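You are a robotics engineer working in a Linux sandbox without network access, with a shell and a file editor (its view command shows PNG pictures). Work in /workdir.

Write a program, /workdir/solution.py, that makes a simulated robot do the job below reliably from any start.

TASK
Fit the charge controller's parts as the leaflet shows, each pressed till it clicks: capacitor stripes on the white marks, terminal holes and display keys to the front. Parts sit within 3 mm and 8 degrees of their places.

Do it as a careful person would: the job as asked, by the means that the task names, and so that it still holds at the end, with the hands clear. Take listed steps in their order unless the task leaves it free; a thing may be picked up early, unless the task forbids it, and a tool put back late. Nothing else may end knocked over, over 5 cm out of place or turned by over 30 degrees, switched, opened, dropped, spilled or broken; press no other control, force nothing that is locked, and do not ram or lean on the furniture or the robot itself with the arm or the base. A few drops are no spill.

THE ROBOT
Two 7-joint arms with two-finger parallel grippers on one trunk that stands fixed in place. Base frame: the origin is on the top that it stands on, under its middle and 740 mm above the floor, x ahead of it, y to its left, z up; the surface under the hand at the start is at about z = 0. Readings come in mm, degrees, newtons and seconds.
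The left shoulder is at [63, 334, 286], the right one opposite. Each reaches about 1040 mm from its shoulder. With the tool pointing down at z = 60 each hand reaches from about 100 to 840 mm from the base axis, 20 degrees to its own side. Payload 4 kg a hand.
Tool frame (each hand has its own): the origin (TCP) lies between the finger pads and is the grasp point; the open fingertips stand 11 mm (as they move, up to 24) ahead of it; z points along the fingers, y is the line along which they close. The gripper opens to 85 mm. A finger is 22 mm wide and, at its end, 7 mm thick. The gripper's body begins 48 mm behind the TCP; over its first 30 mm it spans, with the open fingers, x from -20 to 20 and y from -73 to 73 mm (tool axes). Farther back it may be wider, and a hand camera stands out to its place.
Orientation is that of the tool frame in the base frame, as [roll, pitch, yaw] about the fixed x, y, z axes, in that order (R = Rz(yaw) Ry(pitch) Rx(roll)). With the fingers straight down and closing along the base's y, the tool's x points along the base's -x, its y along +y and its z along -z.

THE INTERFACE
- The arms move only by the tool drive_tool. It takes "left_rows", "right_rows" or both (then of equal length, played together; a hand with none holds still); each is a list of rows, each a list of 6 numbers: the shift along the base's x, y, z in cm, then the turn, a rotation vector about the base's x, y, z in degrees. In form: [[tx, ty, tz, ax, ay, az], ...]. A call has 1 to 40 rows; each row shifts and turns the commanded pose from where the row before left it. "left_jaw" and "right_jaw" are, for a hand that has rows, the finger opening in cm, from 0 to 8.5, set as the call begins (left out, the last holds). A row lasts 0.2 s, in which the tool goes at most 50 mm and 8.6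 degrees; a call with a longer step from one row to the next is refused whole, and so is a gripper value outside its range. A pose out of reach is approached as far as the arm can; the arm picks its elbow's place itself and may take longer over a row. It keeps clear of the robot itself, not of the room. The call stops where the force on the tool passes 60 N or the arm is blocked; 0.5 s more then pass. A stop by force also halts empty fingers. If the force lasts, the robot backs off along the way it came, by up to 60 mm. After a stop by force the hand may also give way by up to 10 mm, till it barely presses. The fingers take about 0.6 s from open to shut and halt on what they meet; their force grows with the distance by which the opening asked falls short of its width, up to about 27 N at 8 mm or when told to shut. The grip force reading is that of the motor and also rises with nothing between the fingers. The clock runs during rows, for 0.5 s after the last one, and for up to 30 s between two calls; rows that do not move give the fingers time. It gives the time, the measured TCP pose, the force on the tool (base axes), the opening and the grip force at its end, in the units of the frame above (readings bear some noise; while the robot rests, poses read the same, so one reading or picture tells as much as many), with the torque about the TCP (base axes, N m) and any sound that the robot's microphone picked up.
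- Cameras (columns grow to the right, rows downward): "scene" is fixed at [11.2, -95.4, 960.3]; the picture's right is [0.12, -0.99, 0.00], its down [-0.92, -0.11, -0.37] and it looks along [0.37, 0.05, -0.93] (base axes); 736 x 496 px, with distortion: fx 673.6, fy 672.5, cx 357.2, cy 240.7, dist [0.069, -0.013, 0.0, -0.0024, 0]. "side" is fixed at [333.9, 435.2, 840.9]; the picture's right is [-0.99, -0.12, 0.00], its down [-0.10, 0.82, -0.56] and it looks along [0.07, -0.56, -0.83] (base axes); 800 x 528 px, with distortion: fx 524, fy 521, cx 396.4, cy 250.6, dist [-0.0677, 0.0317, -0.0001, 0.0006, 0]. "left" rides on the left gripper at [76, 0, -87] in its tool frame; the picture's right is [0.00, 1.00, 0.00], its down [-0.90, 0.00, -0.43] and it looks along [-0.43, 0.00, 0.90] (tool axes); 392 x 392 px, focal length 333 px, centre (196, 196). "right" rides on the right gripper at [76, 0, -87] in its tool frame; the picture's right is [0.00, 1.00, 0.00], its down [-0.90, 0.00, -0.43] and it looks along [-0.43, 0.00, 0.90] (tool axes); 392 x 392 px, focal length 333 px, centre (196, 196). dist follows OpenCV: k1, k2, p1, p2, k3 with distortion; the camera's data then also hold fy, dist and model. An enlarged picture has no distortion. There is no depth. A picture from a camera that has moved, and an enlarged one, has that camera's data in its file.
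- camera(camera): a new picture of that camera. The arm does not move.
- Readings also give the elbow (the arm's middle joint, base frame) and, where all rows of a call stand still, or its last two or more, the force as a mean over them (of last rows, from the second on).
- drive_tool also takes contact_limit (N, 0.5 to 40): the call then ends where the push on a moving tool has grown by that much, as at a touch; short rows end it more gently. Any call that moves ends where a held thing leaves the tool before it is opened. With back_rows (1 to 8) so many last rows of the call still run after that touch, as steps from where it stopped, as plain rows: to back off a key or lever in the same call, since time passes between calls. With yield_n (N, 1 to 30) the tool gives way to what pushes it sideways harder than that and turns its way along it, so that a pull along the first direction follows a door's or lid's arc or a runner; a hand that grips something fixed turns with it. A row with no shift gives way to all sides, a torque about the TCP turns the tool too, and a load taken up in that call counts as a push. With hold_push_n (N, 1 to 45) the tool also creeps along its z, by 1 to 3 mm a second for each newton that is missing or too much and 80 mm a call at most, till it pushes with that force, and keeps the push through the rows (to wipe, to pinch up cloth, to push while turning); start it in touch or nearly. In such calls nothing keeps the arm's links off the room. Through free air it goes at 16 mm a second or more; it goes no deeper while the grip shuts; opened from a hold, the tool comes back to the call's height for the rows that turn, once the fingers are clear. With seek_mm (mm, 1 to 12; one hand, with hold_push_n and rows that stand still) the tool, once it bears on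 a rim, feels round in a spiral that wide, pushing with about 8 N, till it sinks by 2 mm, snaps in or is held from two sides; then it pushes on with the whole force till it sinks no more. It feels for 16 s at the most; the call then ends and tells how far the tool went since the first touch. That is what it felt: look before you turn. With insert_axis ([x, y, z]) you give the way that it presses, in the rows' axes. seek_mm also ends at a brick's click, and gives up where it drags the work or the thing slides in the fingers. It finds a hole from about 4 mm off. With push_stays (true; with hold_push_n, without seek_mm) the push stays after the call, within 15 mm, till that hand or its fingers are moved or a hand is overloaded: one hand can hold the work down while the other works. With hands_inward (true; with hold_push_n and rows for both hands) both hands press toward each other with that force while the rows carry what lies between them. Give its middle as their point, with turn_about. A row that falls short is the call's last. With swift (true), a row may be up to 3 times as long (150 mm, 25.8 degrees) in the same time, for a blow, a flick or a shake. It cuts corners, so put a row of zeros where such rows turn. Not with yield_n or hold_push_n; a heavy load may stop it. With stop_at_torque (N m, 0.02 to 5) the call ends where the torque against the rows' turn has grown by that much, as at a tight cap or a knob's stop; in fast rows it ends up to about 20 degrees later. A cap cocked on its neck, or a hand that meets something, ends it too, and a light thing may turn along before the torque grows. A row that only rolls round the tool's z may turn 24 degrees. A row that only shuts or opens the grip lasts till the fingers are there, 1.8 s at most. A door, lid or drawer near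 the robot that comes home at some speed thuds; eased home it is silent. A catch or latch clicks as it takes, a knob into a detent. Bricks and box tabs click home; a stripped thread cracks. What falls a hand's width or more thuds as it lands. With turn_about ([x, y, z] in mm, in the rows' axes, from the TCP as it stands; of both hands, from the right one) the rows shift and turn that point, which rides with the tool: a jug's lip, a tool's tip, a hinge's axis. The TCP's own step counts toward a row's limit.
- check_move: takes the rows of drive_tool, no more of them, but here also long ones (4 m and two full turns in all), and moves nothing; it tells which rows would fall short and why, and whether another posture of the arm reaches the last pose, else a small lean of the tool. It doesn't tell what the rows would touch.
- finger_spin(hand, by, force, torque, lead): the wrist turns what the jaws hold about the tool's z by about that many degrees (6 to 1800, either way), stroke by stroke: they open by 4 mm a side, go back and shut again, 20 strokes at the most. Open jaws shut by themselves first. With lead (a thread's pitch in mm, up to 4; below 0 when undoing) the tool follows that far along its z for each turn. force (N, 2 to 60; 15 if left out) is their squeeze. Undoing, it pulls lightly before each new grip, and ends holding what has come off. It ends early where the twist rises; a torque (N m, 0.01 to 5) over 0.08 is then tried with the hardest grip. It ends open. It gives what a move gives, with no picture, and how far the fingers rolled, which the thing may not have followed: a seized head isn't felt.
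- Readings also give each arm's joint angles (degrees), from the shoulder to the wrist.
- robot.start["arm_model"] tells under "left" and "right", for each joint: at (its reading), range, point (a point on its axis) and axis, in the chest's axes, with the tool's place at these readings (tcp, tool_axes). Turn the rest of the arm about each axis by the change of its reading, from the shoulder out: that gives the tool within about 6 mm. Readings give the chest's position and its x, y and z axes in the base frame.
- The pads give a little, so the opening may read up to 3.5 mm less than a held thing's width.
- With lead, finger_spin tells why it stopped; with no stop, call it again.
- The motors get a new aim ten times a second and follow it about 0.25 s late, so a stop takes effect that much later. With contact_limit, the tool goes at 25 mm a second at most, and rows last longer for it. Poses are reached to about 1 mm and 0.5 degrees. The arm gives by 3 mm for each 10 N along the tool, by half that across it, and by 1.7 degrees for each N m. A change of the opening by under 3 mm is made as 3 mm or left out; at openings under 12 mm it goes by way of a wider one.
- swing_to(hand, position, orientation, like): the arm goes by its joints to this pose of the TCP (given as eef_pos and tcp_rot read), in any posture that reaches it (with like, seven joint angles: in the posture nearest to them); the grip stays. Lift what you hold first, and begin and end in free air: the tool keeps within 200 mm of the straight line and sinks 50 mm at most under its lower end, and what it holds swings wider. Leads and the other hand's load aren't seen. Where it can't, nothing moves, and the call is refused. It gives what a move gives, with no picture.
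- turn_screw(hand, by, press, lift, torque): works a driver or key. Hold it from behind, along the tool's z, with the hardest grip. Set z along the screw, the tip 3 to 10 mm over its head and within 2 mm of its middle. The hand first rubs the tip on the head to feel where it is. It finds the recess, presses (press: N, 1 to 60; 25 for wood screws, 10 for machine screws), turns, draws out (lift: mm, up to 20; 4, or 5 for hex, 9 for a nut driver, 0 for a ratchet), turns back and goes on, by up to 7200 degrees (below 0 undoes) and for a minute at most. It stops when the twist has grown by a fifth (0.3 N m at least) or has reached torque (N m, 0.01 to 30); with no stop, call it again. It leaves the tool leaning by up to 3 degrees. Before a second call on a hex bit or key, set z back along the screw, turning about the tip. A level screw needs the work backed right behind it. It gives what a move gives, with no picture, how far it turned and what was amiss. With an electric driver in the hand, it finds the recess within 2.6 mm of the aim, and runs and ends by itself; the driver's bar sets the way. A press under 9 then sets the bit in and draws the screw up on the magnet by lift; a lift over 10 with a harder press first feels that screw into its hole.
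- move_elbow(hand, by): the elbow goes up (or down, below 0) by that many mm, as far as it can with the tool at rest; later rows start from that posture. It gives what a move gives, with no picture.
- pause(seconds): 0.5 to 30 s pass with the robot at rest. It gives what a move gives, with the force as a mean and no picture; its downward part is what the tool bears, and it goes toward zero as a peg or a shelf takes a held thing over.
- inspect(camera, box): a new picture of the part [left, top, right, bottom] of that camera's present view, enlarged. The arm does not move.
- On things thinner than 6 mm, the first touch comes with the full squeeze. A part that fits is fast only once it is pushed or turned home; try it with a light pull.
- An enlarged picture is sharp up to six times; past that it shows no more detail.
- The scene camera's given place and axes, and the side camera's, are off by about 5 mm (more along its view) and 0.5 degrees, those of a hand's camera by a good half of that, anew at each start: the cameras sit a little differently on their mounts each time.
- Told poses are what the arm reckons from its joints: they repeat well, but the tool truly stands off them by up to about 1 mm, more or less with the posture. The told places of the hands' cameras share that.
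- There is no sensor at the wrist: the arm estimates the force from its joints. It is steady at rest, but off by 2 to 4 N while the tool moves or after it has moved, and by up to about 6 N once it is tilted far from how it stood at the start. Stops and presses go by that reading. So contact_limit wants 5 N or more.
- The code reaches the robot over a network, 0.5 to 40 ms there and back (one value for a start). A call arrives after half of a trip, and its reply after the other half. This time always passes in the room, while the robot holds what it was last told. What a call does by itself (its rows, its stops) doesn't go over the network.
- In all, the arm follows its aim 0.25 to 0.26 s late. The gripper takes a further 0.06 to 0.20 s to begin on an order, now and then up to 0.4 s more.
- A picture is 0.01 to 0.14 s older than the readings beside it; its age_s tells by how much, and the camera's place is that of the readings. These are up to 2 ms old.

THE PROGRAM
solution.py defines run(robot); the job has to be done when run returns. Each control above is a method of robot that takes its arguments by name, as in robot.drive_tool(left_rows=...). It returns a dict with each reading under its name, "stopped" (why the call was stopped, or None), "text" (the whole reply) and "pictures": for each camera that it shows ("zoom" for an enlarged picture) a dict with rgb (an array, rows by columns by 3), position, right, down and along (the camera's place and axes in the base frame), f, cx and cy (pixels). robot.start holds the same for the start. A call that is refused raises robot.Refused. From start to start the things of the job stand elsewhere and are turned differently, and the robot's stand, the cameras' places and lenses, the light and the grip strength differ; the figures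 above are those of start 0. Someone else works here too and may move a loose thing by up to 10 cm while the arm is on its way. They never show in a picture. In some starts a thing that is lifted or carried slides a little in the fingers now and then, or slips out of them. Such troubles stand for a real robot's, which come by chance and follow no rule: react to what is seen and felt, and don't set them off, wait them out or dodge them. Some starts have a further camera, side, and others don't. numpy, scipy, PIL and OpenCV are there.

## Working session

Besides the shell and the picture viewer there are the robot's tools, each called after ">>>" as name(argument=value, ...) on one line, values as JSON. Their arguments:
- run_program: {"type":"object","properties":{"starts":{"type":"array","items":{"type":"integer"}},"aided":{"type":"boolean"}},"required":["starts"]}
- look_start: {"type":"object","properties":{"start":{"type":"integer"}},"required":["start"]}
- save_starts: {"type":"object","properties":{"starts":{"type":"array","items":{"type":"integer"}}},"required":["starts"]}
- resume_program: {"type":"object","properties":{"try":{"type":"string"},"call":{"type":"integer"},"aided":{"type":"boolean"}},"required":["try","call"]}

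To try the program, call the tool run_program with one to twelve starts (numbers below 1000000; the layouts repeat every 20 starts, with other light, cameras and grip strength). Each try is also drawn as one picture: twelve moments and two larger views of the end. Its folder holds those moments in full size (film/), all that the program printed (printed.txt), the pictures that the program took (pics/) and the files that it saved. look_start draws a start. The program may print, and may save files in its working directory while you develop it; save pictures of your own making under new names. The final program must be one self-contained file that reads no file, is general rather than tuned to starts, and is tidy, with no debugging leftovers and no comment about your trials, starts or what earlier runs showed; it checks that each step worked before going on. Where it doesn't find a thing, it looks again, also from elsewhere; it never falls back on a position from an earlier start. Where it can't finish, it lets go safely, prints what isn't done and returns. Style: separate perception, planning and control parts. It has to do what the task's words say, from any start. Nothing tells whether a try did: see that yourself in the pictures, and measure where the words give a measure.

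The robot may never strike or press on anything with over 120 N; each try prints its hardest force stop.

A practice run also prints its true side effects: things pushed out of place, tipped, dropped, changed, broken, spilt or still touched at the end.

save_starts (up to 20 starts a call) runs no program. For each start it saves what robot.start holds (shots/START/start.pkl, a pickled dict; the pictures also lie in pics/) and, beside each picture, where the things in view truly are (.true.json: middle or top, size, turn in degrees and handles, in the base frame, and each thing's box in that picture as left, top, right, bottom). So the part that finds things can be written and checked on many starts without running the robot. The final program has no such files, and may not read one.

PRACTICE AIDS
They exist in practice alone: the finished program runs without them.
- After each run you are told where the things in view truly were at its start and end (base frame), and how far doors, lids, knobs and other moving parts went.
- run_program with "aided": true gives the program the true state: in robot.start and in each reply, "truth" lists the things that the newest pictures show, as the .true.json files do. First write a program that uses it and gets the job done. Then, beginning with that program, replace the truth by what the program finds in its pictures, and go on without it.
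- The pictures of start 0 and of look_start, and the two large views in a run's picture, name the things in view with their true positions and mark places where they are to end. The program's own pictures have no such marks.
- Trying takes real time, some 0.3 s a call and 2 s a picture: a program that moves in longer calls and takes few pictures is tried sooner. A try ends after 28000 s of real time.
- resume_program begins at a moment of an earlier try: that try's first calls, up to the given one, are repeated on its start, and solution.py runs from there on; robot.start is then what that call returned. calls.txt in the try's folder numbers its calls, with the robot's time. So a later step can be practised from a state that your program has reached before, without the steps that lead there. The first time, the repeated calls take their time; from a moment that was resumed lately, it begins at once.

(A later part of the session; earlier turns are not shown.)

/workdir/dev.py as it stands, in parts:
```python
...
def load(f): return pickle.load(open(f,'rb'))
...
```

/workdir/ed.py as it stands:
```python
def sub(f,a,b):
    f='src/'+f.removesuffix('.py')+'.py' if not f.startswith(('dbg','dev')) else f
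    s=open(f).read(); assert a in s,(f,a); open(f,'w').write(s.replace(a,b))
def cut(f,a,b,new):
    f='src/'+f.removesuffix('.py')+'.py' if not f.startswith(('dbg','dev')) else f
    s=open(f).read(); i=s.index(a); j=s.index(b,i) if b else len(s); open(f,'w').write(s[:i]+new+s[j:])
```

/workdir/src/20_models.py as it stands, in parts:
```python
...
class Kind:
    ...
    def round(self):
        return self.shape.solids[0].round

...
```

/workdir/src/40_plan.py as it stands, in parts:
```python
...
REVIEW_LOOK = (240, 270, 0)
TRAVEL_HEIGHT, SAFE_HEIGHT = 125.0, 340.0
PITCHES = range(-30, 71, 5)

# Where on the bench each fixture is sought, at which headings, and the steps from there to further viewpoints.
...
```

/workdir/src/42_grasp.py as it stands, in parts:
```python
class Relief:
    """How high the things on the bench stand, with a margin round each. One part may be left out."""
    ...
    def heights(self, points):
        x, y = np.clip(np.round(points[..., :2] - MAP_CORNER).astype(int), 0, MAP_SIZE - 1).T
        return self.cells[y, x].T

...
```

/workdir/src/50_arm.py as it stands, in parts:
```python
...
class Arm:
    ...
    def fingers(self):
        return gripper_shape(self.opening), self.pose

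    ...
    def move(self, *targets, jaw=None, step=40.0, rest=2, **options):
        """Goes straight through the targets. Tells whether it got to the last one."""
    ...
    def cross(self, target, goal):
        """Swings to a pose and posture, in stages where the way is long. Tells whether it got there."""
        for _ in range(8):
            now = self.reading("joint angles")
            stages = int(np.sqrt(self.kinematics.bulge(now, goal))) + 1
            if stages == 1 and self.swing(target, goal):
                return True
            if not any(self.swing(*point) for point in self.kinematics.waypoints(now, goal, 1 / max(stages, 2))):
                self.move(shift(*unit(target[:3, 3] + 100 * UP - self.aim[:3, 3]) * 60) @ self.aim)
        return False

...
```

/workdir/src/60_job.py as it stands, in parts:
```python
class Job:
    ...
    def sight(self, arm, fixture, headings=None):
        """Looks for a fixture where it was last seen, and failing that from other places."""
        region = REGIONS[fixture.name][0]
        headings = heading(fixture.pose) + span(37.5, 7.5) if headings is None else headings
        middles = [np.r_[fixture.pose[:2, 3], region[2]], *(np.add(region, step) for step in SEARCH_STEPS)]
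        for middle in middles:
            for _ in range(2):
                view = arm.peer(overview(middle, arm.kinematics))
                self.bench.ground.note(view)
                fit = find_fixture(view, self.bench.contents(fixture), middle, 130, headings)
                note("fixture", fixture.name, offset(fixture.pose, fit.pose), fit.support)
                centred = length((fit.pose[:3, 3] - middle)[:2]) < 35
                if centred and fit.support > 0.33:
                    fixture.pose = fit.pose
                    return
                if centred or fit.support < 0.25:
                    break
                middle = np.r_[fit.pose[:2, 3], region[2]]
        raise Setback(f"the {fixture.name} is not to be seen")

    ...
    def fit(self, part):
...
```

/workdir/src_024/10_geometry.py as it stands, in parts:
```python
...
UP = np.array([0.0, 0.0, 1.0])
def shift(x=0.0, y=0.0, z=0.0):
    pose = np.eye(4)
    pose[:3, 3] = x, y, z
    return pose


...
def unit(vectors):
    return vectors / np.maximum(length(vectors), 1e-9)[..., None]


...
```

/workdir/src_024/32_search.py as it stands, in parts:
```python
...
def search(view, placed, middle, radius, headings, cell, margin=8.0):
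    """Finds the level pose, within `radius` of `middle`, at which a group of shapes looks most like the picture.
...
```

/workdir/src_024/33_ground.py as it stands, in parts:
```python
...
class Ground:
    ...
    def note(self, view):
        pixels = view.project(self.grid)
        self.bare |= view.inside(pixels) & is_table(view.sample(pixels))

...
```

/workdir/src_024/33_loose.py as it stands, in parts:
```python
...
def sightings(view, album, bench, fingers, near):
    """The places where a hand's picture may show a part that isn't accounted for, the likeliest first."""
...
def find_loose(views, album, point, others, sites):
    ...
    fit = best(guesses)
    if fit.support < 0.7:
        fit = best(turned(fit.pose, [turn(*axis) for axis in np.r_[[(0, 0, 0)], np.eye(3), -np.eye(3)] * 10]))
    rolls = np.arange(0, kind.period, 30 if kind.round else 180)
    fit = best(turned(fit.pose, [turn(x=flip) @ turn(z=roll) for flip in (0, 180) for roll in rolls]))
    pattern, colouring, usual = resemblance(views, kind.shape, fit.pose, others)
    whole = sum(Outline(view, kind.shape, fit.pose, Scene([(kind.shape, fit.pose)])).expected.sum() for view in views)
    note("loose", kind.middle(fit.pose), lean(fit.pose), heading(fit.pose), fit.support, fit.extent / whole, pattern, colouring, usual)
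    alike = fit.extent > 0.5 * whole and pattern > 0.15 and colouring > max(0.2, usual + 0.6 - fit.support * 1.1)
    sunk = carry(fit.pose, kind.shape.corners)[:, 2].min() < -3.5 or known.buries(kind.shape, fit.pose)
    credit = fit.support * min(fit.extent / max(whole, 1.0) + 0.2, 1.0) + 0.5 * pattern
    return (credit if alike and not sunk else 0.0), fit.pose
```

```bash
cd /workdir; export OMP_NUM_THREADS=1 OPENBLAS_NUM_THREADS=1; cat src/33_ground.py; grep -B8 -A8 "#649 " runs/025_start116/log.txt | cut -c1-210 | grep -v "^   #64[4-7]" ; grep -n "passe\|60 N" runs/025_start106/log.txt | cut -c1-250; ls runs/025_start116/film
```

```text
def disc(radius):
    return cv2.getStructuringElement(cv2.MORPH_ELLIPSE, (2 * int(radius) + 1,) * 2)


def is_table(colours):
    """Which colours have the hue of the table, in light or in shade."""
    red, green, blue = np.moveaxis(colours + 3, -1, 0)
    return (red < 0.3 * (green + blue)) & (np.abs(np.log(blue / green)) < 0.3) & (green > 15)


MAP_CORNER, MAP_SIZE = np.array([-100, -800]), np.array([1000, 1600])


class Ground:
    """Where the pictures have shown bare table. Anything else that isn't part of the job is in the way."""

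    CELL, LOW, SLOPE = 5, 55.0, 2.0

    def __init__(self):
        x, y = np.meshgrid(*(np.arange(0, size, self.CELL) + self.CELL / 2 for size in MAP_SIZE))
        self.grid = np.stack([x + MAP_CORNER[0], y + MAP_CORNER[1], np.zeros_like(x)], axis=-1)
        self.bare = np.zeros(x.shape, bool)

    def note(self, view):
        pixels = view.project(self.grid)
        self.bare |= view.inside(pixels) & is_table(view.sample(pixels))

    def is_bare(self, places):
        x, y = np.moveaxis(np.clip(places[..., :2] - MAP_CORNER, 0, MAP_SIZE - 1) // self.CELL, -1, 0).astype(int)
        return self.bare[y, x]

    def heights(self, known):
        """For each cell, how high a strange thing may stand there: narrow ones are taken as low, wide ones to lean back."""
        free = cv2.morphologyEx(self.bare.astype(np.uint8), cv2.MORPH_OPEN, disc(1))
        for shape, pose in known:
            corners = (carry(pose, shape.corners) - self.grid[0, 0])[:, :2] / self.CELL
            hull = cv2.convexHull(np.round(corners).astype(np.int32))
            cv2.fillConvexPoly(free, hull, 1)
            cv2.polylines(free, [hull], True, 1, 5)
        low, wide = (cv2.morphologyEx(1 - free, cv2.MORPH_OPEN, disc(radius)) for radius in (2, 8))
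        ahead = self.grid[..., 0] - MAP_CORNER[0]
        depth = ahead - np.maximum.accumulate(ahead * (1 - wide), axis=1)
        return (low * self.LOW + depth * self.SLOPE).astype(np.float32)
above [-0.32 -0.14  0.58 -0.55  0.   -0.  ] 0.98
   #643 1355.0 r [199.4, -260.4, 58.9] [179.7, -60.0, -179.0] F[-0.6, -1.4, 1.4] op 25.7/0.0 E-427.8 {'contact_limit': 15}  
at [-1.04 -0.08  0.52 -0.25  0.   -0.  ] 0.70
   #648 1361.5 r [198.6, -260.0, 125.2] [179.7, -60.0, -179.1] F[0.0, -2.0, -0.7] op 12.8/27.5 E-430.7   
   #649 1364.0 r [330.5, 6.0, 125.7] [179.9, -59.9, -179.1] F[-1.3, -2.6, 0.2] op 12.8/27.9 E-227.1   {'the right forearm leant on something, up to 6 N': ''}
INJECT relay [329.75   5.15 125.38]
   #650 1365.8 r [330.8, 5.4, 125.5] [-180.0, -59.9, -179.2] F[-1.2, -1.5, 0.1] op 20.1/0.1 E-227.1 {'right_jaw': 1.98}  
   #651 1367.3 r [330.8, 5.4, 125.5] [179.9, -59.9, -179.1] F[-1.3, -1.8, 0.1] op 0.0/22.8 E-227.1 {'right_jaw': 0.0}  
   #652 1368.1 r [330.8, 5.4, 125.5] [-180.0, -59.9, -179.1] F[-1.1, -1.7, 0.1] op 0.0/22.2 E-227.1   
TROUBLE it slipped out of the fingers
   #653 1376.9 r [335.0, -289.4, 242.6] [-179.8, -20.1, 0.0] F[-2.4, -0.2, -1.0] op 0.0/23.2 E-356.0 SWING to [ 334.7 -289.3  243. ] like [ 15. -13.  -0. 134.   8.  40. -20.] got [ 12. -13.  -0. 134.   6.  39. 
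   #654 1378.6 r [335.0, -289.3, 242.6] [-179.8, -20.1, 0.0] F[-2.5, -0.3, -0.9] op 85.2/0.1 E-356.0 {'right_jaw': 8.5}  
   #655 camera right aim-cam [-0.33 -0.38 -0.42  0.07  0.01  0.02] bias [-0.75 -0.85 -0.32]
1954:   #1427 3997.8 r [487.1, -458.2, 224.0] [-177.0, 8.9, -134.5] F[-0.6, 1.6, 1.2] op 84.7/0.1 E-382.0  stopped in row 2 (right hand): the force on the tool passed its limit at 60 N (the readings are from after the 
00_0s.png
01_57s.png
02_117s.png
03_190s.png
04_294s.png
05_481s.png
06_806s.png
07_993s.png
08_1245s.png
09_1568s.png
10_1954s.png
11_2304s.png
```

View /workdir/runs/025_start116/film.png

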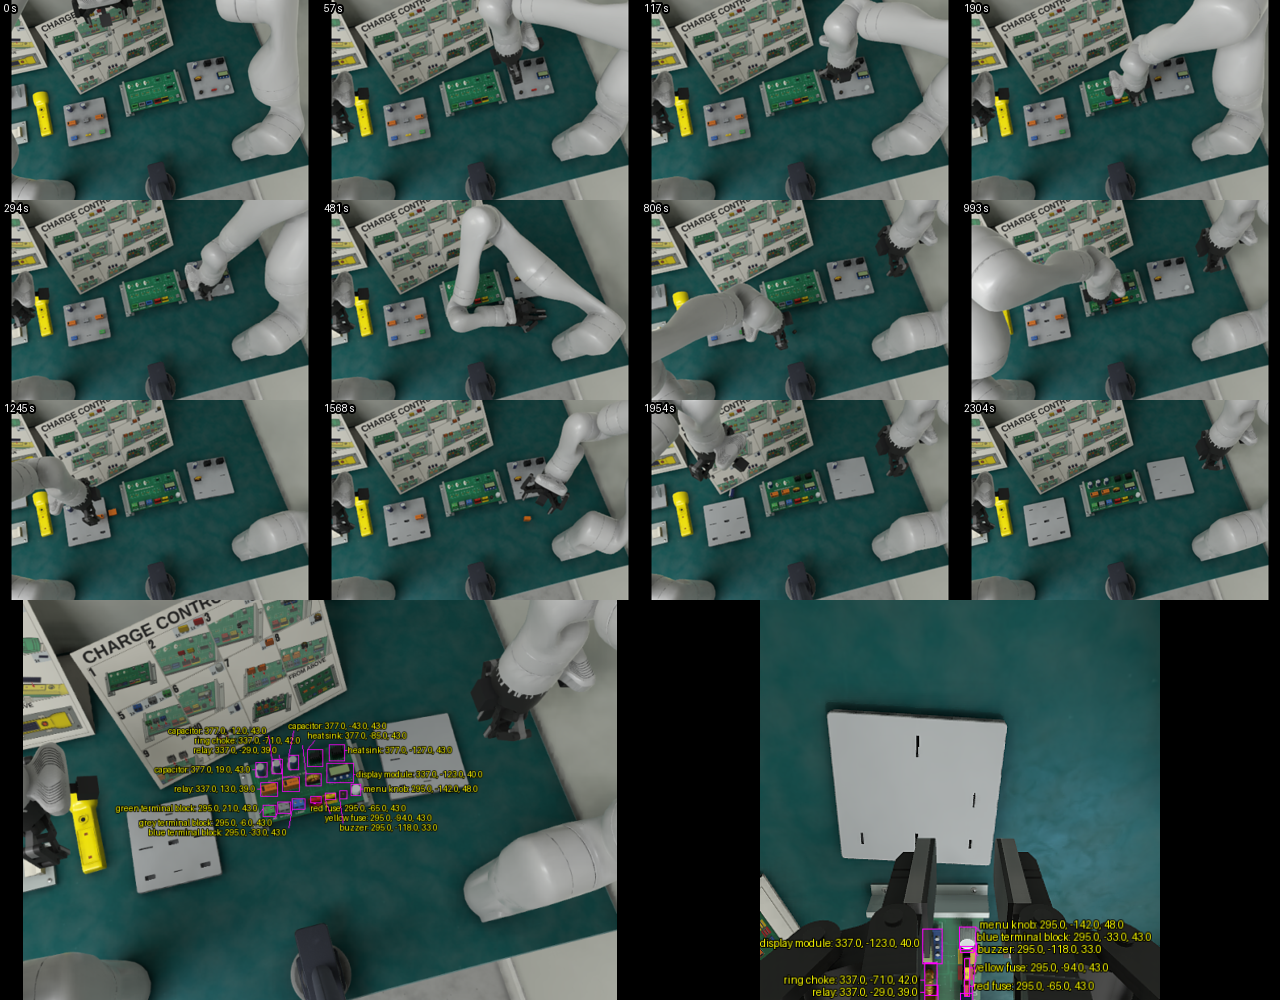

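```bash
cd /workdir; export OMP_NUM_THREADS=1 OPENBLAS_NUM_THREADS=1; grep -c leant runs/02[2-5]_*/log.txt | grep -v ":0"; sed -n 1947,1957p runs/025_start106/log.txt | cut -c1-260; cat > lf.py <<'E'
# how far do things in the scene picture move between first and last film frame (pixels; 1 px ~ 1.5 mm)
import cv2,glob,sys,numpy as np
for run in sorted(sum([glob.glob(f'runs/{r}_*') for r in sys.argv[1:]],[])):
    F=sorted(glob.glob(run+'/film/*.png')); a,b=(cv2.imread(f,0) for f in (F[0],F[-1]))
    s=cv2.SIFT_create(3000); (k1,d1),(k2,d2)=(s.detectAndCompute(i,None) for i in (a,b))
    m=[x for x,y in cv2.BFMatcher().knnMatch(d1,d2,k=2) if x.distance<.6*y.distance]
    p=np.array([k1[x.queryIdx].pt for x in m]); q=np.array([k2[x.trainIdx].pt for x in m]); d=np.linalg.norm(q-p,axis=1)
    top=(p[:,1]<a.shape[0]*.3)&(p[:,0]>a.shape[1]*.15)&(p[:,0]<a.shape[1]*.8)
    print(run[5:],f'{top.sum()}:{np.median(d[top]):.1f}/{np.percentile(d[top],85):.1f}',end='  ')
E
python3 lf.py 023 024 025
```

```text
runs/022_start84/log.txt:2
runs/022_start87/log.txt:45
runs/025_start116/log.txt:1
OUTSIDE [ -18.5   28.    -1.4  108.1  -12.8   39.6 -108. ] [  0.85  27.22  15.88 116.47  -4.56  25.94 -74.44]
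   #1425 3995.6 r [488.2, -438.2, 180.4] [-179.7, 10.1, -134.9] F[-0.7, 2.3, 1.3] op 84.7/0.2 E-393.0   
OUTSIDE [ -20.6   22.9    0.1  103.9  -12.1   49.4 -106.6] [ 20.2   26.44  33.15 124.85   3.69  12.29 -40.88]
OUTSIDE [ -20.6   22.9    0.1  103.9  -12.1   49.4 -106.6] [ -0.2   24.67  16.63 114.37  -4.21  30.84 -73.74]
   #1426 3996.9 r [481.5, -455.5, 233.0] [-179.0, 9.2, -134.8] F[-0.3, 11.4, -5.1] op 84.7/0.1 E-384.1   
OUTSIDE [ -21.2   18.7    1.7   98.9  -10.3   58.4 -107. ] [ 20.2   26.44  33.15 124.85   3.69  12.29 -40.88]
OUTSIDE [ -21.2   18.7    1.7   98.9  -10.3   58.4 -107. ] [ -0.5   22.57  17.43 111.87  -3.31  35.34 -73.94]
   #1427 3997.8 r [487.1, -458.2, 224.0] [-177.0, 8.9, -134.5] F[-0.6, 1.6, 1.2] op 84.7/0.1 E-382.0  stopped in row 2 (right hand): the force on the tool passed its limit at 60 N (the readings are from after the 
OUTSIDE [ -20.1   19.     2.1  100.4   -9.5   54.9 -107.5] [ 20.2   26.44  33.15 124.85   3.69  12.29 -40.88]
OUTSIDE [ -20.1   19.     2.1  100.4   -9.5   54.9 -107.5] [  0.05  22.72  17.63 112.62  -2.91  33.59 -74.19]
   #1428 3999.2 r [432.6, -442.2, 243.6] [-177.5, 9.3, -134.3] F[1.2, 0.7, 0.7] op 84.7/0.1 E-363.9   
023_start102 153:0.0/0.1  023_start107 30:0.0/0.1  023_start90 186:0.0/0.1  023_start91 282:0.0/0.1  023_start92 209:0.0/0.1  023_start93 183:0.0/0.1  023_start94 229:0.0/0.1  023_start95 41:0.0/0.5  023_start96 267:0.0/0.1  023_start97 198:0.0/0.1  023_start98 116:0.0/0.1  023_start99 234:0.0/0.1  024_start100 163:0.0/0.2  024_start101 292:0.0/0.1  024_start102 145:0.0/0.1  024_start103 164:0.0/0.1  024_start104 216:0.0/0.1  024_start105 271:0.0/0.1  024_start106 314:0.0/0.1  024_start108 138:0.0/0.1  024_start109 249:0.0/0.1  024_start110 260:0.0/0.1  024_start82 188:0.0/0.1  024_start94 221:0.0/0.1  025_start100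 150:0.0/0.1  025_start106 102:69.8/74.6  025_start111 3:0.1/0.2  025_start112 221:0.0/0.1  025_start113 169:0.0/0.1  025_start114 295:0.0/0.1  025_start115 252:0.0/0.1  025_start116 201:0.1/0.2  025_start117 168:0.0/0.1  025_start118 228:1.1/2.1  025_start119 81:0.1/0.2  025_start120 246:0.0/0.1  
```

View /workdir/runs/025_start106/film.png

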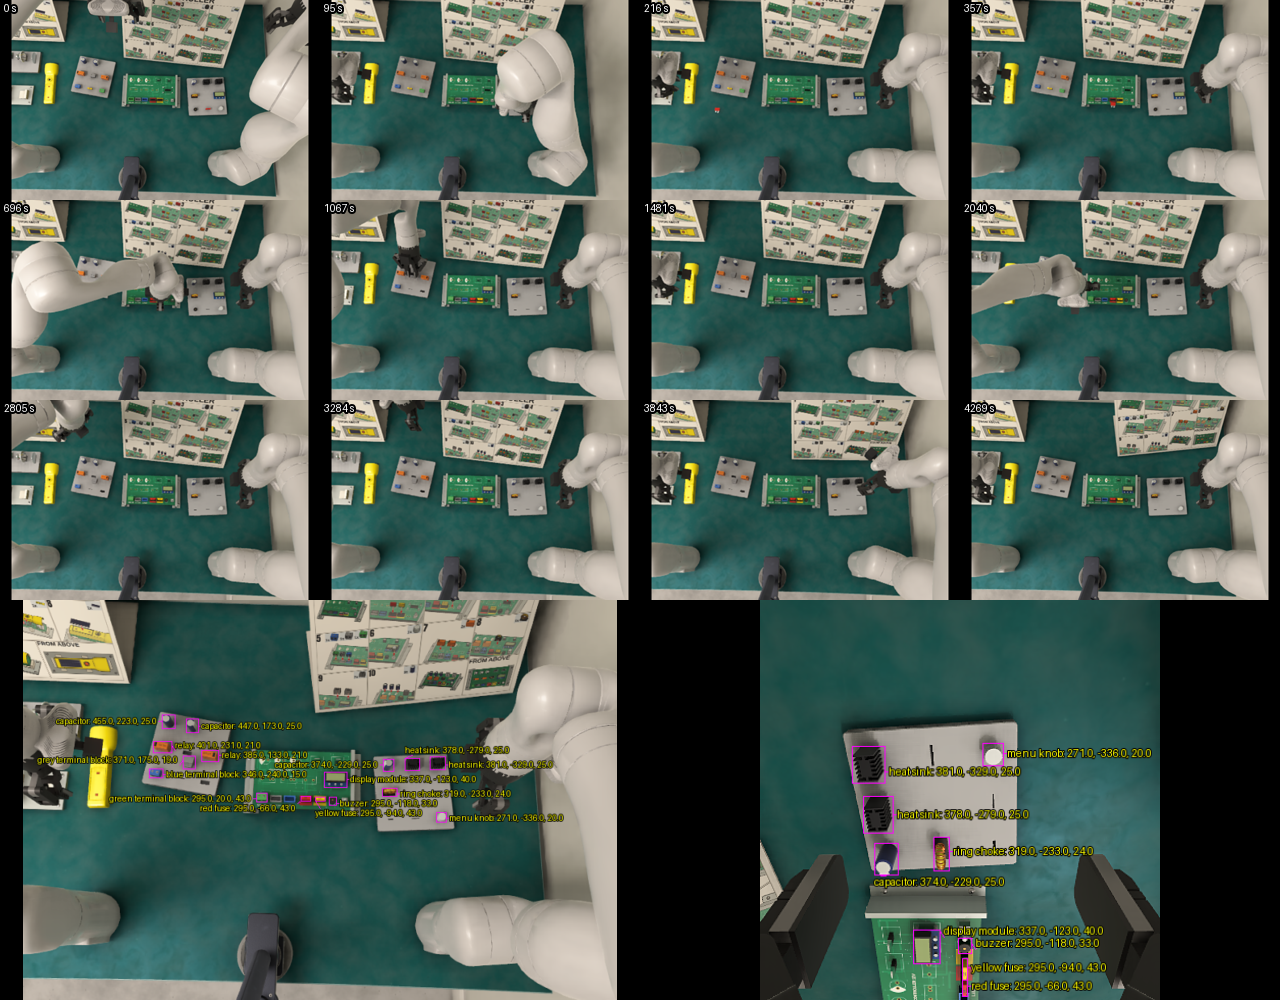

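```bash
cd /workdir; sed -n 1928,1947p runs/025_start106/log.txt | cut -c1-270; grep -c OUTSIDE runs/02[3-5]_*/log.txt | grep -v ":0" | sed 's/runs.//;s/.log.txt//' | tr '\n' ' '
```

```text
   #1413 3960.5 r [497.1, -408.1, 125.4] [-179.9, 10.2, -179.8] F[-0.3, 2.0, 0.8] op 84.7/0.0 E-295.0 SWING to [ 496.7 -407.8  125.5] like [  12.   28.   31.  113.  -29.   36. -142.] got [  12.   28.   32.  114.  -30.   36. -140.] E[256.0, -295.0, 657.0]  
   #1414 inspect right aim-cam [-0.34 -0.53 -0.22  0.04  0.07  0.17] bias [ 1.1   0.32 -0.5 ]
loose [ 544.6  -406.71   25.54] 108.53 -68.45 0.25 0.99 0.23 0.29 0.11
sighting [ 503.31 -374.44    9.64]
   #1415 3973.5 r [471.9, -374.9, 125.9] [-179.8, -25.0, 0.0] F[-1.2, 0.9, 0.8] op 84.7/0.1 E-362.9 SWING to [ 472.  -374.9  125.6] like [ -8.  19.  -0. 133. -47.   5.  54.] got [-12.  19.  -3. 133. -44.   5.  53.] E[193.1, -362.9, 683.8]  
   #1416 inspect right aim-cam [-0.31 -0.15 -0.16 -0.02  0.01  0.17] bias [ 1.02  0.46 -0.57]
   #1417 3982.4 r [471.0, -405.9, 125.2] [179.9, 9.9, -135.1] F[-0.6, 1.6, 1.3] op 84.7/0.1 E-381.9 SWING to [ 471.2 -405.8  125.6] like [ -16.   26.   -0.  113.  -14.   37. -108.] got [ -15.   26.    3.  113.  -17.   38. -105.] E[233.9, -381.9, 664.9]  
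   #1418 inspect right aim-cam [-0.57 -0.36 -0.24  0.01  0.03  0.16] bias [ 1.11  0.42 -0.57]
   #1419 3985.1 r [458.4, -374.4, 125.7] [179.9, 10.2, 179.9] F[-0.8, 0.7, 0.9] op 84.7/0.0 E-278.0 SWING to [ 458.6 -374.8  125.7] like [  20.   25.   35.  120.  -30.   32. -144.] got [  20.   24.   36.  122.  -31.   32. -142.] E[223.9, -278.0, 670.0]  
   #1420 inspect right aim-cam [-0.02 -0.15  0.19 -0.03  0.07  0.14] bias [ 0.95  0.39 -0.66]
loose [ 509.28 -376.43   26.69] 141.16 -0.77 0.43 1.00 0.24 0.49 0.06
sighting [ 527.17 -384.23   10.13]
   #1421 3989.3 r [483.1, -384.4, 125.5] [179.9, 10.1, 179.9] F[-1.0, 1.2, 0.8] op 84.7/0.0 E-282.9 SWING to [ 482.8 -384.7  125.6] like [  16.   27.   32.  116.  -29.   34. -145.] got [  16.   26.   34.  117.  -30.   34. -143.] E[242.0, -282.9, 662.0]  
   #1422 inspect right aim-cam [-0.51 -0.38  0.29 -0.03  0.09  0.19] bias [ 0.94  0.43 -0.61]
   #1423 3991.8 r [495.7, -415.7, 125.7] [-179.7, 10.1, -134.8] F[0.8, 2.9, 0.6] op 84.7/0.0 E-398.1 SWING to [ 495.7 -415.5  125.6] like [ -16.   28.    0.  108.  -14.   40. -108.] got [ -18.   28.   -1.  108.  -13.   40. -108.] E[246.0, -398.1, 657.1]  
   #1424 inspect right aim-cam [-0.01 -0.12  0.03  0.04  0.01  0.16] bias [ 0.8   0.52 -0.56]
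loose [ 519.08 -375.73   10.2 ] 122.27 2.29 0.50 1.00 0.02 0.36 0.08
sighting [ 505.1  -477.94    9.79]
OUTSIDE [ -18.5   28.    -1.4  108.1  -12.8   39.6 -108. ] [ 20.2   26.44  33.15 124.85   3.69  12.29 -40.88]
OUTSIDE [ -18.5   28.    -1.4  108.1  -12.8   39.6 -108. ] [  0.85  27.22  15.88 116.47  -4.56  25.94 -74.44]
024_start94:7 025_start106:136 
```

```bash
cd /workdir; export OMP_NUM_THREADS=1 OPENBLAS_NUM_THREADS=1; cat > r8.py <<'E'
import glob,re,pickle,numpy as np
num=lambda l:[float(x) for x in re.findall(r'-?\d+\.?\d*',l)]
rows=[]
for run in sorted(glob.glob('runs/02*')):
    L=open(run+'/log.txt').read().split('\n')
    for i,l in enumerate(L):
        if l.startswith('====='): name=l[6:]
        if l.startswith('loose'):
            a=num(l); ts=[]
            for m in L[i-1:i-12:-1]:
                if ' inspect ' in m:
                    t=pickle.load(open(f"{run}/v{int(re.search(r'#(\d+)',m).group(1)):03d}.pkl",'rb'))['truth']
                    if isinstance(t,dict): t=sum([x for x in t.values() if isinstance(x,list)],[])
                    ts=[e for e in t or [] if name in e['name']]; break
            e=min(ts,key=lambda e:np.linalg.norm(np.array(e['centre'])-a[:3]),default=None)
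            d=np.linalg.norm(np.array(e['centre'])-a[:3]) if e else 999
            rows.append((run[5:],name,d,abs(e['tilt']-a[3]) if e else 999,*a[-5:]))
pickle.dump(rows,open('loose.pkl','wb'))
def old(s,x,p,c,u): return x>.5 and p>.15 and c>max(.2,u+.6-1.1*s)
cr=lambda s,x,p,c,u:s*min(x+.2,1)+.5*p
T=[r for r in rows if r[2]<7]; F=[r for r in rows if r[2]>12]
print(len(T),len(F))
print('true, rejected or <0.7:'); [print('  ',r[0],r[1][:8],round(r[3]),r[4:],round(cr(*r[4:]),2),old(*r[4:])) for r in T if not old(*r[4:]) or cr(*r[4:])<.7]
print('false, credit>.58:'); [print('  ',r[0],r[1][:8],round(r[2]),r[4:],round(cr(*r[4:]),2),old(*r[4:])) for r in F if cr(*r[4:])>.58 and r[6]>.15 and r[5]>.5]
E
python3 r8.py | head -70
```

```text
603 577
true, rejected or <0.7:
   022_start82 buzzer 74 (0.41, 0.8, 0.47, 0.69, 0.22) 0.65 True
   022_start82 buzzer 31 (0.29, 0.9, 0.46, 0.61, 0.25) 0.52 True
   022_start82 buzzer 80 (0.48, 0.68, 0.42, 0.62, 0.17) 0.63 True
   022_start82 buzzer 75 (0.43, 0.81, 0.4, 0.66, 0.22) 0.63 True
   022_start82 buzzer 77 (0.41, 0.81, 0.42, 0.68, 0.21) 0.62 True
   022_start82 buzzer 74 (0.4, 0.79, 0.3, 0.7, 0.24) 0.55 True
   022_start82 buzzer 83 (0.48, 0.68, 0.33, 0.6, 0.18) 0.59 True
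   022_start84 heat sin 3 (0.44, 1.15, 0.14, 0.51, 0.15) 0.51 False
   023_start94 heat sin 89 (0.46, 1.0, -0.05, 0.7, 0.22) 0.43 False
   025_start106 grey ter 89 (0.57, 0.8, 0.66, 0.75, 0.9) 0.9 False
   025_start106 grey ter 89 (0.52, 0.84, 0.66, 0.78, 0.91) 0.85 False
   025_start106 grey ter 2 (0.6, 0.97, 0.69, 0.79, 0.92) 0.94 False
false, credit>.58:
   020_start71 red fuse 275 (0.48, 0.89, 0.22, 0.34, 0.39) 0.59 False
   020_start71 red fuse 276 (0.5, 0.9, 0.22, 0.32, 0.37) 0.61 False
   020_start71 red fuse 275 (0.52, 0.82, 0.2, 0.34, 0.33) 0.62 False
   020_start71 red fuse 277 (0.48, 0.9, 0.23, 0.33, 0.33) 0.59 False
   020_start71 red fuse 275 (0.51, 0.88, 0.21, 0.34, 0.34) 0.61 False
   020_start76 red fuse 150 (0.52, 0.89, 0.25, 0.29, 0.34) 0.65 False
   022_start82 buzzer 999 (0.76, 0.99, 0.55, 0.65, 0.12) 1.04 True
   022_start82 buzzer 999 (0.77, 0.97, 0.57, 0.67, 0.11) 1.05 True
   022_start82 buzzer 999 (0.78, 0.98, 0.54, 0.67, 0.12) 1.05 True
   022_start82 buzzer 999 (0.7, 0.96, 0.58, 0.67, 0.13) 0.99 True
   023_start107 yellow f 87 (0.48, 1.0, 0.57, 0.33, 0.03) 0.76 True
   023_start107 yellow f 84 (0.47, 0.99, 0.59, 0.33, 0.03) 0.76 True
   023_start107 yellow f 88 (0.42, 1.0, 0.57, 0.33, 0.03) 0.7 True
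   024_start106 buzzer 999 (0.74, 1.01, 0.57, 0.55, 0.12) 1.02 True
   024_start106 buzzer 999 (0.76, 1.0, 0.57, 0.53, 0.12) 1.04 True
   024_start82 yellow f 117 (0.4, 1.0, 0.57, 0.4, 0.03) 0.69 True
   024_start82 yellow f 134 (0.33, 0.99, 0.55, 0.31, 0.1) 0.6 False
   024_start82 yellow f 117 (0.42, 1.01, 0.57, 0.39, 0.04) 0.7 True
   024_start82 yellow f 181 (0.38, 1.0, 0.44, 0.25, 0.08) 0.6 False
   024_start82 yellow f 177 (0.39, 1.0, 0.43, 0.26, 0.08) 0.6 True
   024_start82 yellow f 186 (0.38, 1.0, 0.42, 0.28, 0.05) 0.59 True
```

```bash
cd /workdir; cat > e5.py <<'E'
from ed import *
sub('33_loose','''    alike = fit.extent > 0.5 * whole and pattern > 0.15 and colouring > max(0.2, usual + 0.6 - fit.support * 1.1)
''','''    coloured = colouring > max(0.2, usual + 0.6 - fit.support * 1.1)
    alike = fit.extent > 0.5 * whole and pattern > (0.15 if coloured else 0.6)
''')
sub('60_job','''                self.bench.ground.note(view)
                for point in sightings(view, album, self.bench, arm.fingers(), last)[:count]:''','''                self.bench.ground.note(view)
                points, relief = sightings(view, album, self.bench, arm.fingers(), last), Relief(self.bench)
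                for point in [point for point in points if relief.heights(point) < 100][:count]:''')
sub('50_arm','''                self.move(shift(*unit(target[:3, 3] + 100 * UP - self.aim[:3, 3]) * 60) @ self.aim)''','''                opening = np.clip(target[:3, 3] + 100 * UP, *OPEN_AIR)
                self.move(shift(*unit(opening - self.aim[:3, 3]) * 60) @ self.aim, contact_limit=15)''')
sub('50_arm','''        """Swings to a pose and posture, in stages where the way is long. Tells whether it got there."""''','''        """Swings to a pose and posture, in stages where the way is long, or by way of open air. Tells whether it got there."""''')
sub('50_arm','opening = np.clip','clear = np.clip'); sub('50_arm','unit(opening - self','unit(clear - self')
sub('40_plan','TRAVEL_HEIGHT, SAFE_HEIGHT = 125.0, 340.0\n','TRAVEL_HEIGHT, SAFE_HEIGHT = 125.0, 340.0\nOPEN_AIR = (250, -330, 0), (430, 330, 760)\n')
E
python3 e5.py; cat src/00_head.py src/10_geometry.py src/30_perception.py src/32_search.py src/33_calib.py
```

```text
"""Fits the parts of a charge controller onto its board, in the leaflet's order.

The file has five parts: geometry, the models of the things, perception,
planning and control. Lengths are in mm, angles in degrees, forces in N.
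A pose is a 4 x 4 matrix that maps a thing's own frame into the base frame.
"""
from contextlib import suppress
from dataclasses import dataclass, replace
from functools import cached_property, lru_cache
from itertools import chain, product

import cv2
import numpy as np
from scipy.ndimage import gaussian_filter1d, uniform_filter1d
from scipy.optimize import least_squares
from scipy.spatial.transform import Rotation


# ==========================================================================
# Geometry
# ==========================================================================

UP = np.array([0.0, 0.0, 1.0])


def shift(x=0.0, y=0.0, z=0.0):
    pose = np.eye(4)
    pose[:3, 3] = x, y, z
    return pose


def turn(x=0.0, y=0.0, z=0.0):
    """The pose that turns by the rotation vector (x, y, z)."""
    pose = np.eye(4)
    pose[:3, :3] = cv2.Rodrigues(np.radians([x, y, z], dtype=float))[0]
    return pose


def nudge(step):
    """The pose for six numbers: a shift and a rotation vector."""
    return shift(*step[:3]) @ turn(*step[3:])


def inverse(pose):
    back = np.eye(4)
    back[:3, :3] = pose[:3, :3].T
    back[:3, 3] = -pose[:3, :3].T @ pose[:3, 3]
    return back


def carry(pose, points):
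    return np.asarray(points, float) @ pose[:3, :3].T + pose[:3, 3]


def rotation_vector(matrix):
    return Rotation.from_matrix(matrix[:3, :3]).as_rotvec(degrees=True)


def offset(start, end):
    """The six numbers that nudge `start` into `end`, in the axes of `start`."""
    between = inverse(start) @ end
    return np.r_[between[:3, 3], rotation_vector(between)]


def dot(a, b):
    return np.einsum("...i,...i->...", a, b)


def length(vectors):
    return np.sqrt(dot(vectors, vectors))


def unit(vectors):
    return vectors / np.maximum(length(vectors), 1e-9)[..., None]


def heading(pose):
    """The direction of the pose's x axis, seen from above."""
    return float(np.degrees(np.arctan2(pose[1, 0], pose[0, 0])))


def lean(pose):
    """The angle between the pose's z axis and the vertical."""
    return float(np.degrees(np.arccos(np.clip(pose[2, 2], -1, 1))))


def wrapped(angle, period=360.0):
    return (angle + period / 2) % period - period / 2


def lattice(xs, ys, zs, spacing):
    axes = [np.linspace(low, high, int((high - low) / spacing) + 2) for low, high in (xs, ys, zs)]
    return np.array(np.meshgrid(*axes)).reshape(3, -1).T


@dataclass
class Solid:
    """A box, or a cylinder round its z axis. A very thin one is a print; a stroke is a print's outline alone."""
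    pose: np.ndarray
    half: np.ndarray
    colour: tuple
    round: bool = False
    bevel: float = 0.0
    weight: float = 1.0
    stroke: bool = False

    def corners(self):
        """Points whose hull is the solid."""
        angles = np.radians(np.arange(0, 360, 22.5) if self.round else (45, 135, 225, 315))
        rim = np.c_[np.cos(angles), np.sin(angles)] * (1.0 if self.round else 2 ** 0.5)
        return carry(self.pose, [self.half * (x, y, z) for x, y in rim for z in (-1, 1)])


PRINT = 0.02


def box(middle, size, colour, bevel=0.0, weight=1.0, turned=(0, 0, 0)):
    return Solid(shift(*middle) @ turn(*turned), np.array(size) / 2, colour, False, bevel, weight)


def block(x, y, bottom, top, width, depth, colour, bevel=0.0, weight=1.0):
    return box((x, y, (bottom + top) / 2), (width, depth, top - bottom), colour, bevel, weight)


def post(x, y, bottom, top, diameter, colour, bevel=0.0, weight=1.0):
    half = np.array([diameter, diameter, top - bottom]) / 2
    return Solid(shift(x, y, (bottom + top) / 2), half, colour, True, bevel, weight)


def patch(x, y, z, width, depth, colour, weight=1.0):
    return block(x, y, z, z + PRINT, width, depth, colour, 0.0, weight)


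def spot(x, y, z, diameter, colour, weight=1.0):
    return post(x, y, z, z + PRINT, diameter, colour, 0.0, weight)


def stroke(solid):
    solid.stroke = True
    return solid


def beneath(solid):
    return replace(solid, pose=turn(x=180) @ solid.pose)


def edge_samples(solid, spacing):
    """Points on a solid's edges: rows of point, tangent and the two faces' normals."""
    core = np.maximum(solid.half - solid.bevel, 0.0)
    flat = solid.half[2] < PRINT
    ends = (1,) if flat else (1, -1)
    axes, rows = np.eye(3), []

    def along(half):
        count = max(int(round(2 * half / spacing)), 1)
        return ((np.arange(count) + 0.5) / count * 2 - 1)[:, None] * max(half - 0.3, 0.0)

    if solid.round:
        count = int(max(2 * np.pi * solid.half[0] / spacing, min(6 * solid.half[0], 12)))
        angle = (np.arange(count) + 0.5) * 2 * np.pi / count
        radial = np.c_[np.cos(angle), np.sin(angle), np.zeros(count)]
        for end in ends:
            rows.append((radial * core[0] + end * core[2] * UP, np.cross(UP, radial), end * UP, radial))
        if solid.half[2] > 1:
            for sense in (1, -1):
                rows.append((along(core[2]) * UP, sense * UP, np.zeros(3), np.zeros(3)))
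    else:
        for run, first, second in ((0, 2, 1), (1, 2, 0), (2, 0, 1)):
            if run == 2 and solid.half[2] < 1:
                continue
            for one in (ends if first == 2 else (1, -1)):
                for other in (1, -1):
                    corner = one * core[first] * axes[first] + other * core[second] * axes[second]
                    rows.append((corner + along(core[run]) * axes[run], axes[run],
                                 one * axes[first], other * axes[second]))
    samples = np.concatenate([np.stack(np.broadcast_arrays(*row), axis=1) for row in rows])
    samples = samples @ solid.pose[:3, :3].T
    samples[:, 0] += solid.pose[:3, 3]
    return samples


class Shape:
    """A rigid thing made of solids."""

    def __init__(self, solids, spacing=1.0):
        self.solids = solids
        self.poses = np.array([s.pose for s in solids])
        self.halves = np.array([s.half for s in solids])
        self.rounds = np.array([s.round for s in solids])
        self.bevels = np.array([s.bevel for s in solids])
        self.strokes = np.array([s.stroke for s in solids])
        self.colours = np.array([s.colour for s in solids], float)
        self.hulls = [s.corners() for s in solids if s.half[2] > PRINT]
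        self.corners = np.concatenate(self.hulls)
        self.centre = np.average(self.poses[:, :3, 3], axis=0, weights=self.halves.prod(axis=1))
        edged = [i for i, s in enumerate(solids) if s.weight > 0]
        samples = [edge_samples(solids[i], spacing) for i in edged]
        self.edges = np.concatenate(samples + [np.zeros((0, 4, 3))])
        self.owners = np.repeat(edged, [len(s) for s in samples]).astype(int)
        self.weights = np.array([s.weight for s in solids])[self.owners]

    def outline(self, eye):
        """The edges that face an eye, all in the shape's frame.

        Gives points, tangents, the samples' numbers, and which of them lie
        between two faces in view.
        """
        point, tangent, first, second = np.moveaxis(self.edges, 1, 0)
        sight = unit(eye - point)
        across = unit(np.cross(tangent, sight))
        flank = ~first.any(axis=1)
        faces = (dot(first, sight) > 0.02).astype(int) + (dot(second, sight) > 0.02)
        flat = self.halves[self.owners, 2] < PRINT
        bevel = self.bevels[self.owners]
        outward = np.where(flat[:, None], second, first + second)
        away = across * np.where(flank | (dot(across, outward) > 0), 1, -1)[:, None]
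        reach = np.where(flank, self.halves[self.owners, 0], bevel)
        bulge = np.where((faces == 2)[:, None], unit(first + second), away)
        seen = np.where(flat, dot(first, sight) > 0.15, flank | (faces > 0))
        index = np.flatnonzero(seen)
        crease = (faces == 2) & ~flat
        return (point + bulge * reach[:, None])[index], tangent[index], index, crease[index]


class Scene:
    """Shapes at their poses, to cast rays at."""

    def __init__(self, placed):
        filled = ~np.concatenate([shape.strokes for shape, _ in placed])
        self.poses = np.concatenate([pose @ shape.poses for shape, pose in placed])[filled]
        self.halves, self.rounds, self.bevels, self.colours = (
            np.concatenate([getattr(shape, name) for shape, _ in placed])[filled]
            for name in ("halves", "rounds", "bevels", "colours"))
        self.things = np.repeat(np.arange(len(placed)), [len(shape.solids) for shape, _ in placed])[filled]

    def cast(self, eyes, rays, shrink=0.0):
        """For each ray: the distance to the first hit, the solid's number (or -1), the normal."""
        eyes = np.broadcast_to(eyes, rays.shape)
        middles = self.poses[:, :3, 3]
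        ahead = rays @ middles.T - dot(eyes, rays)[:, None]
        apart = dot(middles, middles) - 2 * eyes @ middles.T + dot(eyes, eyes)[:, None]
        ray, solid = np.nonzero(apart - ahead ** 2 < dot(self.halves, self.halves) + 0.01)
        axes = self.poses[solid, :3, :3]
        origin = np.einsum("nij,ni->nj", axes, eyes[ray] - middles[solid])
        way = np.einsum("nij,ni->nj", axes, rays[ray])
        way[np.abs(way) < 1e-9] = 1e-9
        half = np.maximum(self.halves[solid] - shrink * self.bevels[solid, None], PRINT / 2)
        slack = half / np.abs(way)
        enter, leave = -origin / way - slack, -origin / way + slack
        curved = self.rounds[solid]
        a, b = dot(way[curved, :2], way[curved, :2]), dot(origin[curved, :2], way[curved, :2])
        room = b ** 2 - a * (dot(origin[curved, :2], origin[curved, :2]) - half[curved, 0] ** 2)
        width = np.where(room > 0, np.sqrt(np.abs(room)), -1.0) / a
        enter[curved, :2], leave[curved, :2] = (-b / a - width)[:, None], (-b / a + width)[:, None]
        depth = enter.max(axis=1)
        hits = np.flatnonzero((depth < leave.min(axis=1)) & (depth > 0))
        hits = hits[np.argsort(-depth[hits])]
        face = enter[hits].argmax(axis=1)
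        normal = -np.sign(way[hits]) * np.eye(3)[face]
        side = curved[hits] & (face < 2)
        normal[side] = unit((origin[hits] + depth[hits, None] * way[hits])[side] * (1, 1, 0))
        distance, number, normals = np.full(len(rays), np.inf), np.full(len(rays), -1), np.zeros(rays.shape)
        distance[ray[hits]], number[ray[hits]] = depth[hits], solid[hits]
        normals[ray[hits]] = np.einsum("nij,nj->ni", axes[hits], normal)
        return distance, number, normals

    def buries(self, shape, pose):
        """Whether the body of a shape at that pose would lie largely within these, or under the table."""
        body = shape.corners[shape.corners[:, 2] > -0.1]
        points = carry(pose, lattice(*zip(*(0.6 * end + 0.4 * shape.centre for end in (body.min(0), body.max(0)))), 4))
        local = np.einsum("sij,psi->psj", self.poses[:, :3, :3], points[:, None] - self.poses[:, :3, 3])
        inside = (np.abs(local) < self.halves).all(axis=2) & ~(self.rounds & (length(local[..., :2]) > self.halves[:, 0]))
        return (inside.any(axis=1) | (points[:, 2] < -2)).mean() > 0.3

    def paint(self, eyes, rays):
        """The colour that each ray meets, roughly shaded, and the shape's number (or -1)."""
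        _, number, normal = self.cast(eyes, rays, shrink=0.25)
        colour = self.colours[number] * (0.62 + 0.38 * normal[:, 2:])
        colour[number < 0] = TABLE
        return colour, np.where(number < 0, -1, self.things[number])


# ==========================================================================
# Perception
# ==========================================================================

class View:
    """A picture with its camera's pose and lens. The camera's told height is taken as too low by `datum`."""

    def __init__(self, picture, correction=np.eye(4), datum=0.0):
        self.rgb = np.asarray(picture["rgb"], np.float32)
        axes = np.array([picture["right"], picture["down"], picture["along"]], float).T
        self.told = shift(*picture["position"] + datum * UP)
        self.told[:3, :3] = Rotation.from_matrix(axes).as_matrix()
        self.pose = self.told @ correction
        self.focal = np.array([picture["f"], picture.get("fy", picture["f"])], float)
        self.centre = np.array([picture["cx"], picture["cy"]], float) - 0.5
        self.dist = np.array(picture.get("dist", np.zeros(5)), float)
        self.size = np.array(self.rgb.shape[1::-1])

    @property
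    def eye(self):
        return self.pose[:3, 3]

    @property
    def tool(self):
        """For a hand's camera: the tool's pose as the picture was taken."""
        return self.told @ inverse(CAMERA_MOUNT)

    def scale(self, pose):
        """Pixels to the mm at a pose."""
        return self.focal[0] / np.linalg.norm(pose[:3, 3] - self.eye)

    def project(self, points):
        local = (np.asarray(points, float) - self.eye) @ self.pose[:3, :3]
        flat = local[..., :2] / np.maximum(local[..., 2:], 1.0)
        if self.dist.any():
            k1, k2, p1, p2, k3 = self.dist
            x, y = np.moveaxis(flat, -1, 0)
            r2 = np.minimum(x * x + y * y, 1.0)
            gain = 1 + r2 * (k1 + r2 * (k2 + r2 * k3))
            flat = np.stack([x * gain + 2 * p1 * x * y + p2 * (r2 + 2 * x * x),
                             y * gain + p1 * (r2 + 2 * y * y) + 2 * p2 * x * y], axis=-1)
        return flat * self.focal + self.centre

    def rays(self, pixels):
        flat = (np.asarray(pixels, float) - self.centre) / self.focal
        if self.dist.any():
            flat = cv2.undistortPoints(flat.reshape(-1, 1, 2), np.eye(3), self.dist).reshape(flat.shape)
        return unit(np.concatenate([flat, np.ones_like(flat[..., :1])], axis=-1)) @ self.pose[:3, :3].T

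    def inside(self, pixels, margin=0.0):
        return ((pixels >= margin) & (pixels <= self.size - 1 - margin)).all(axis=-1)

    def sample(self, pixels):
        """The colours at a two-dimensional array of pixels."""
        return cv2.remap(self.rgb, pixels.astype(np.float32), None, cv2.INTER_LINEAR,
                         borderMode=cv2.BORDER_REPLICATE)


def level_grid(middle, radius, cell):
    """The points of a level square round `middle`: rows run along y, columns along x."""
    steps = np.arange(-int(radius / cell), int(radius / cell) + 1) * cell
    x, y = np.meshgrid(steps, steps)
    return np.stack([x, y, np.zeros_like(x)], axis=-1) + middle


def flattened(view, grid, cell):
    """The picture as it falls on a level grid; what it doesn't show is taken as table."""
    pixels = view.project(grid)
    blur = 0.4 * cell * view.focal[0] / np.linalg.norm(grid.mean(axis=(0, 1)) - view.eye)
    colours = cv2.remap(cv2.GaussianBlur(view.rgb, (0, 0), max(blur, 0.3)), pixels.astype(np.float32), None,
                        cv2.INTER_LINEAR)
    colours[~view.inside(pixels)] = TABLE
    return colours


def likeness(colours):
    """Colours in the form in which they are compared: brightness counts less than hue."""
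    return cv2.GaussianBlur((np.sqrt(colours) * 12 @ OPPONENT).astype(np.float32), (0, 0), 0.7)


def search(view, placed, middle, radius, headings, cell, margin=8.0):
    """Finds the level pose, within `radius` of `middle`, at which a group of shapes looks most like the picture.

    Gives the correlation and the pose.
    """
    middle = np.asarray(middle, float)
    size = max(np.abs(carry(pose, shape.edges[:, 0])[:, :2]).max() for shape, pose in placed) * 1.42 + margin
    window, area = level_grid(middle, size, cell), level_grid(middle, int(size / cell) * cell + radius, cell)
    picture = likeness(flattened(view, area, cell))
    rays = unit(window - view.eye).reshape(-1, 3)
    rim = cv2.getStructuringElement(cv2.MORPH_ELLIPSE, (2 * int(margin / cell) + 1,) * 2)
    best = -1.0, shift(*middle)
    for angle in headings:
        pose = shift(*middle) @ turn(z=angle)
        colours, number = Scene([(shape, pose @ at) for shape, at in placed]).paint(view.eye, rays)
        mask = cv2.dilate((number >= 0).reshape(window.shape[:2]).astype(np.uint8), rim)
        scores = correlation(picture, likeness(colours.reshape(window.shape)), mask)
        row, column = np.unravel_index(scores.argmax(), scores.shape)
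        if scores[row, column] > best[0]:
            half = len(window) // 2
            best = float(scores[row, column]), shift(*area[row + half, column + half]) @ turn(z=angle)
    return best


def correlation(picture, template, mask):
    """The normalised correlation of a masked template; flat regions score low."""
    mask = mask.astype(np.float32)
    count = mask.sum()
    template = (template - (template * mask[..., None]).sum(axis=(0, 1)) / count) * mask[..., None]
    power = float((template ** 2).sum())
    spread = cv2.matchTemplate((picture ** 2).sum(axis=2), mask, cv2.TM_CCORR)
    for channel in cv2.split(picture):
        spread -= cv2.matchTemplate(channel, mask, cv2.TM_CCORR) ** 2 / count
    return cv2.matchTemplate(picture, template, cv2.TM_CCORR) / np.sqrt(power * np.maximum(spread, 0.25 * power))


def locate(view, placed, middle, radius, headings):
    """A coarse search for a large thing, then a finer one."""
    _, pose = search(view, placed, middle, radius, headings, 4.0, 12.0)
    return search(view, placed, pose[:3, 3], 8.0, heading(pose) + np.arange(-6, 6.1, 1.5), 2.0)


def calibrate(views, board):
    """Finds how a hand's camera truly sits on its mount, from pictures of the board in several postures.

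    Gives the camera's correction, the board's pose and the least support of any picture.
    """
    fits = []
    for view in views:
        _, guess = search(view, [(BOARD, np.eye(4))], board[:3, 3], 20.0, heading(board) + np.arange(-3, 3.1, 1.5), 1.5)
        fits.append(fit_pose([view], BOARD, guess, (8, 8, 8, 1, 1, 2), reaches=(3.0, 2.0, 1.0, 0.5)))
    start = shift(*fits[0].pose[:2, 3], BOARD_HEIGHT) @ turn(z=heading(fits[0].pose))

    def misfit(values):
        correction, pose = nudge(values[:6]), start @ nudge(values[6:])
        rows = [values / (3, 3, 5, 0.3, 0.3, 0.3, 20, 20, 0.7, 0.05, 0.05, 5)]
        for view, fit in zip(views, fits):
            seen = view.told @ correction @ inverse(view.pose) @ fit.pose
            rows.append(offset(pose, seen) / (0.25, 0.25, 0.25, 0.12, 0.12, 0.05))
        return np.concatenate(rows)

    values = least_squares(misfit, np.zeros(12), loss="soft_l1", f_scale=2.0).x
    return nudge(values[:6]), start @ nudge(values[6:]), min(fit.support for fit in fits)
```

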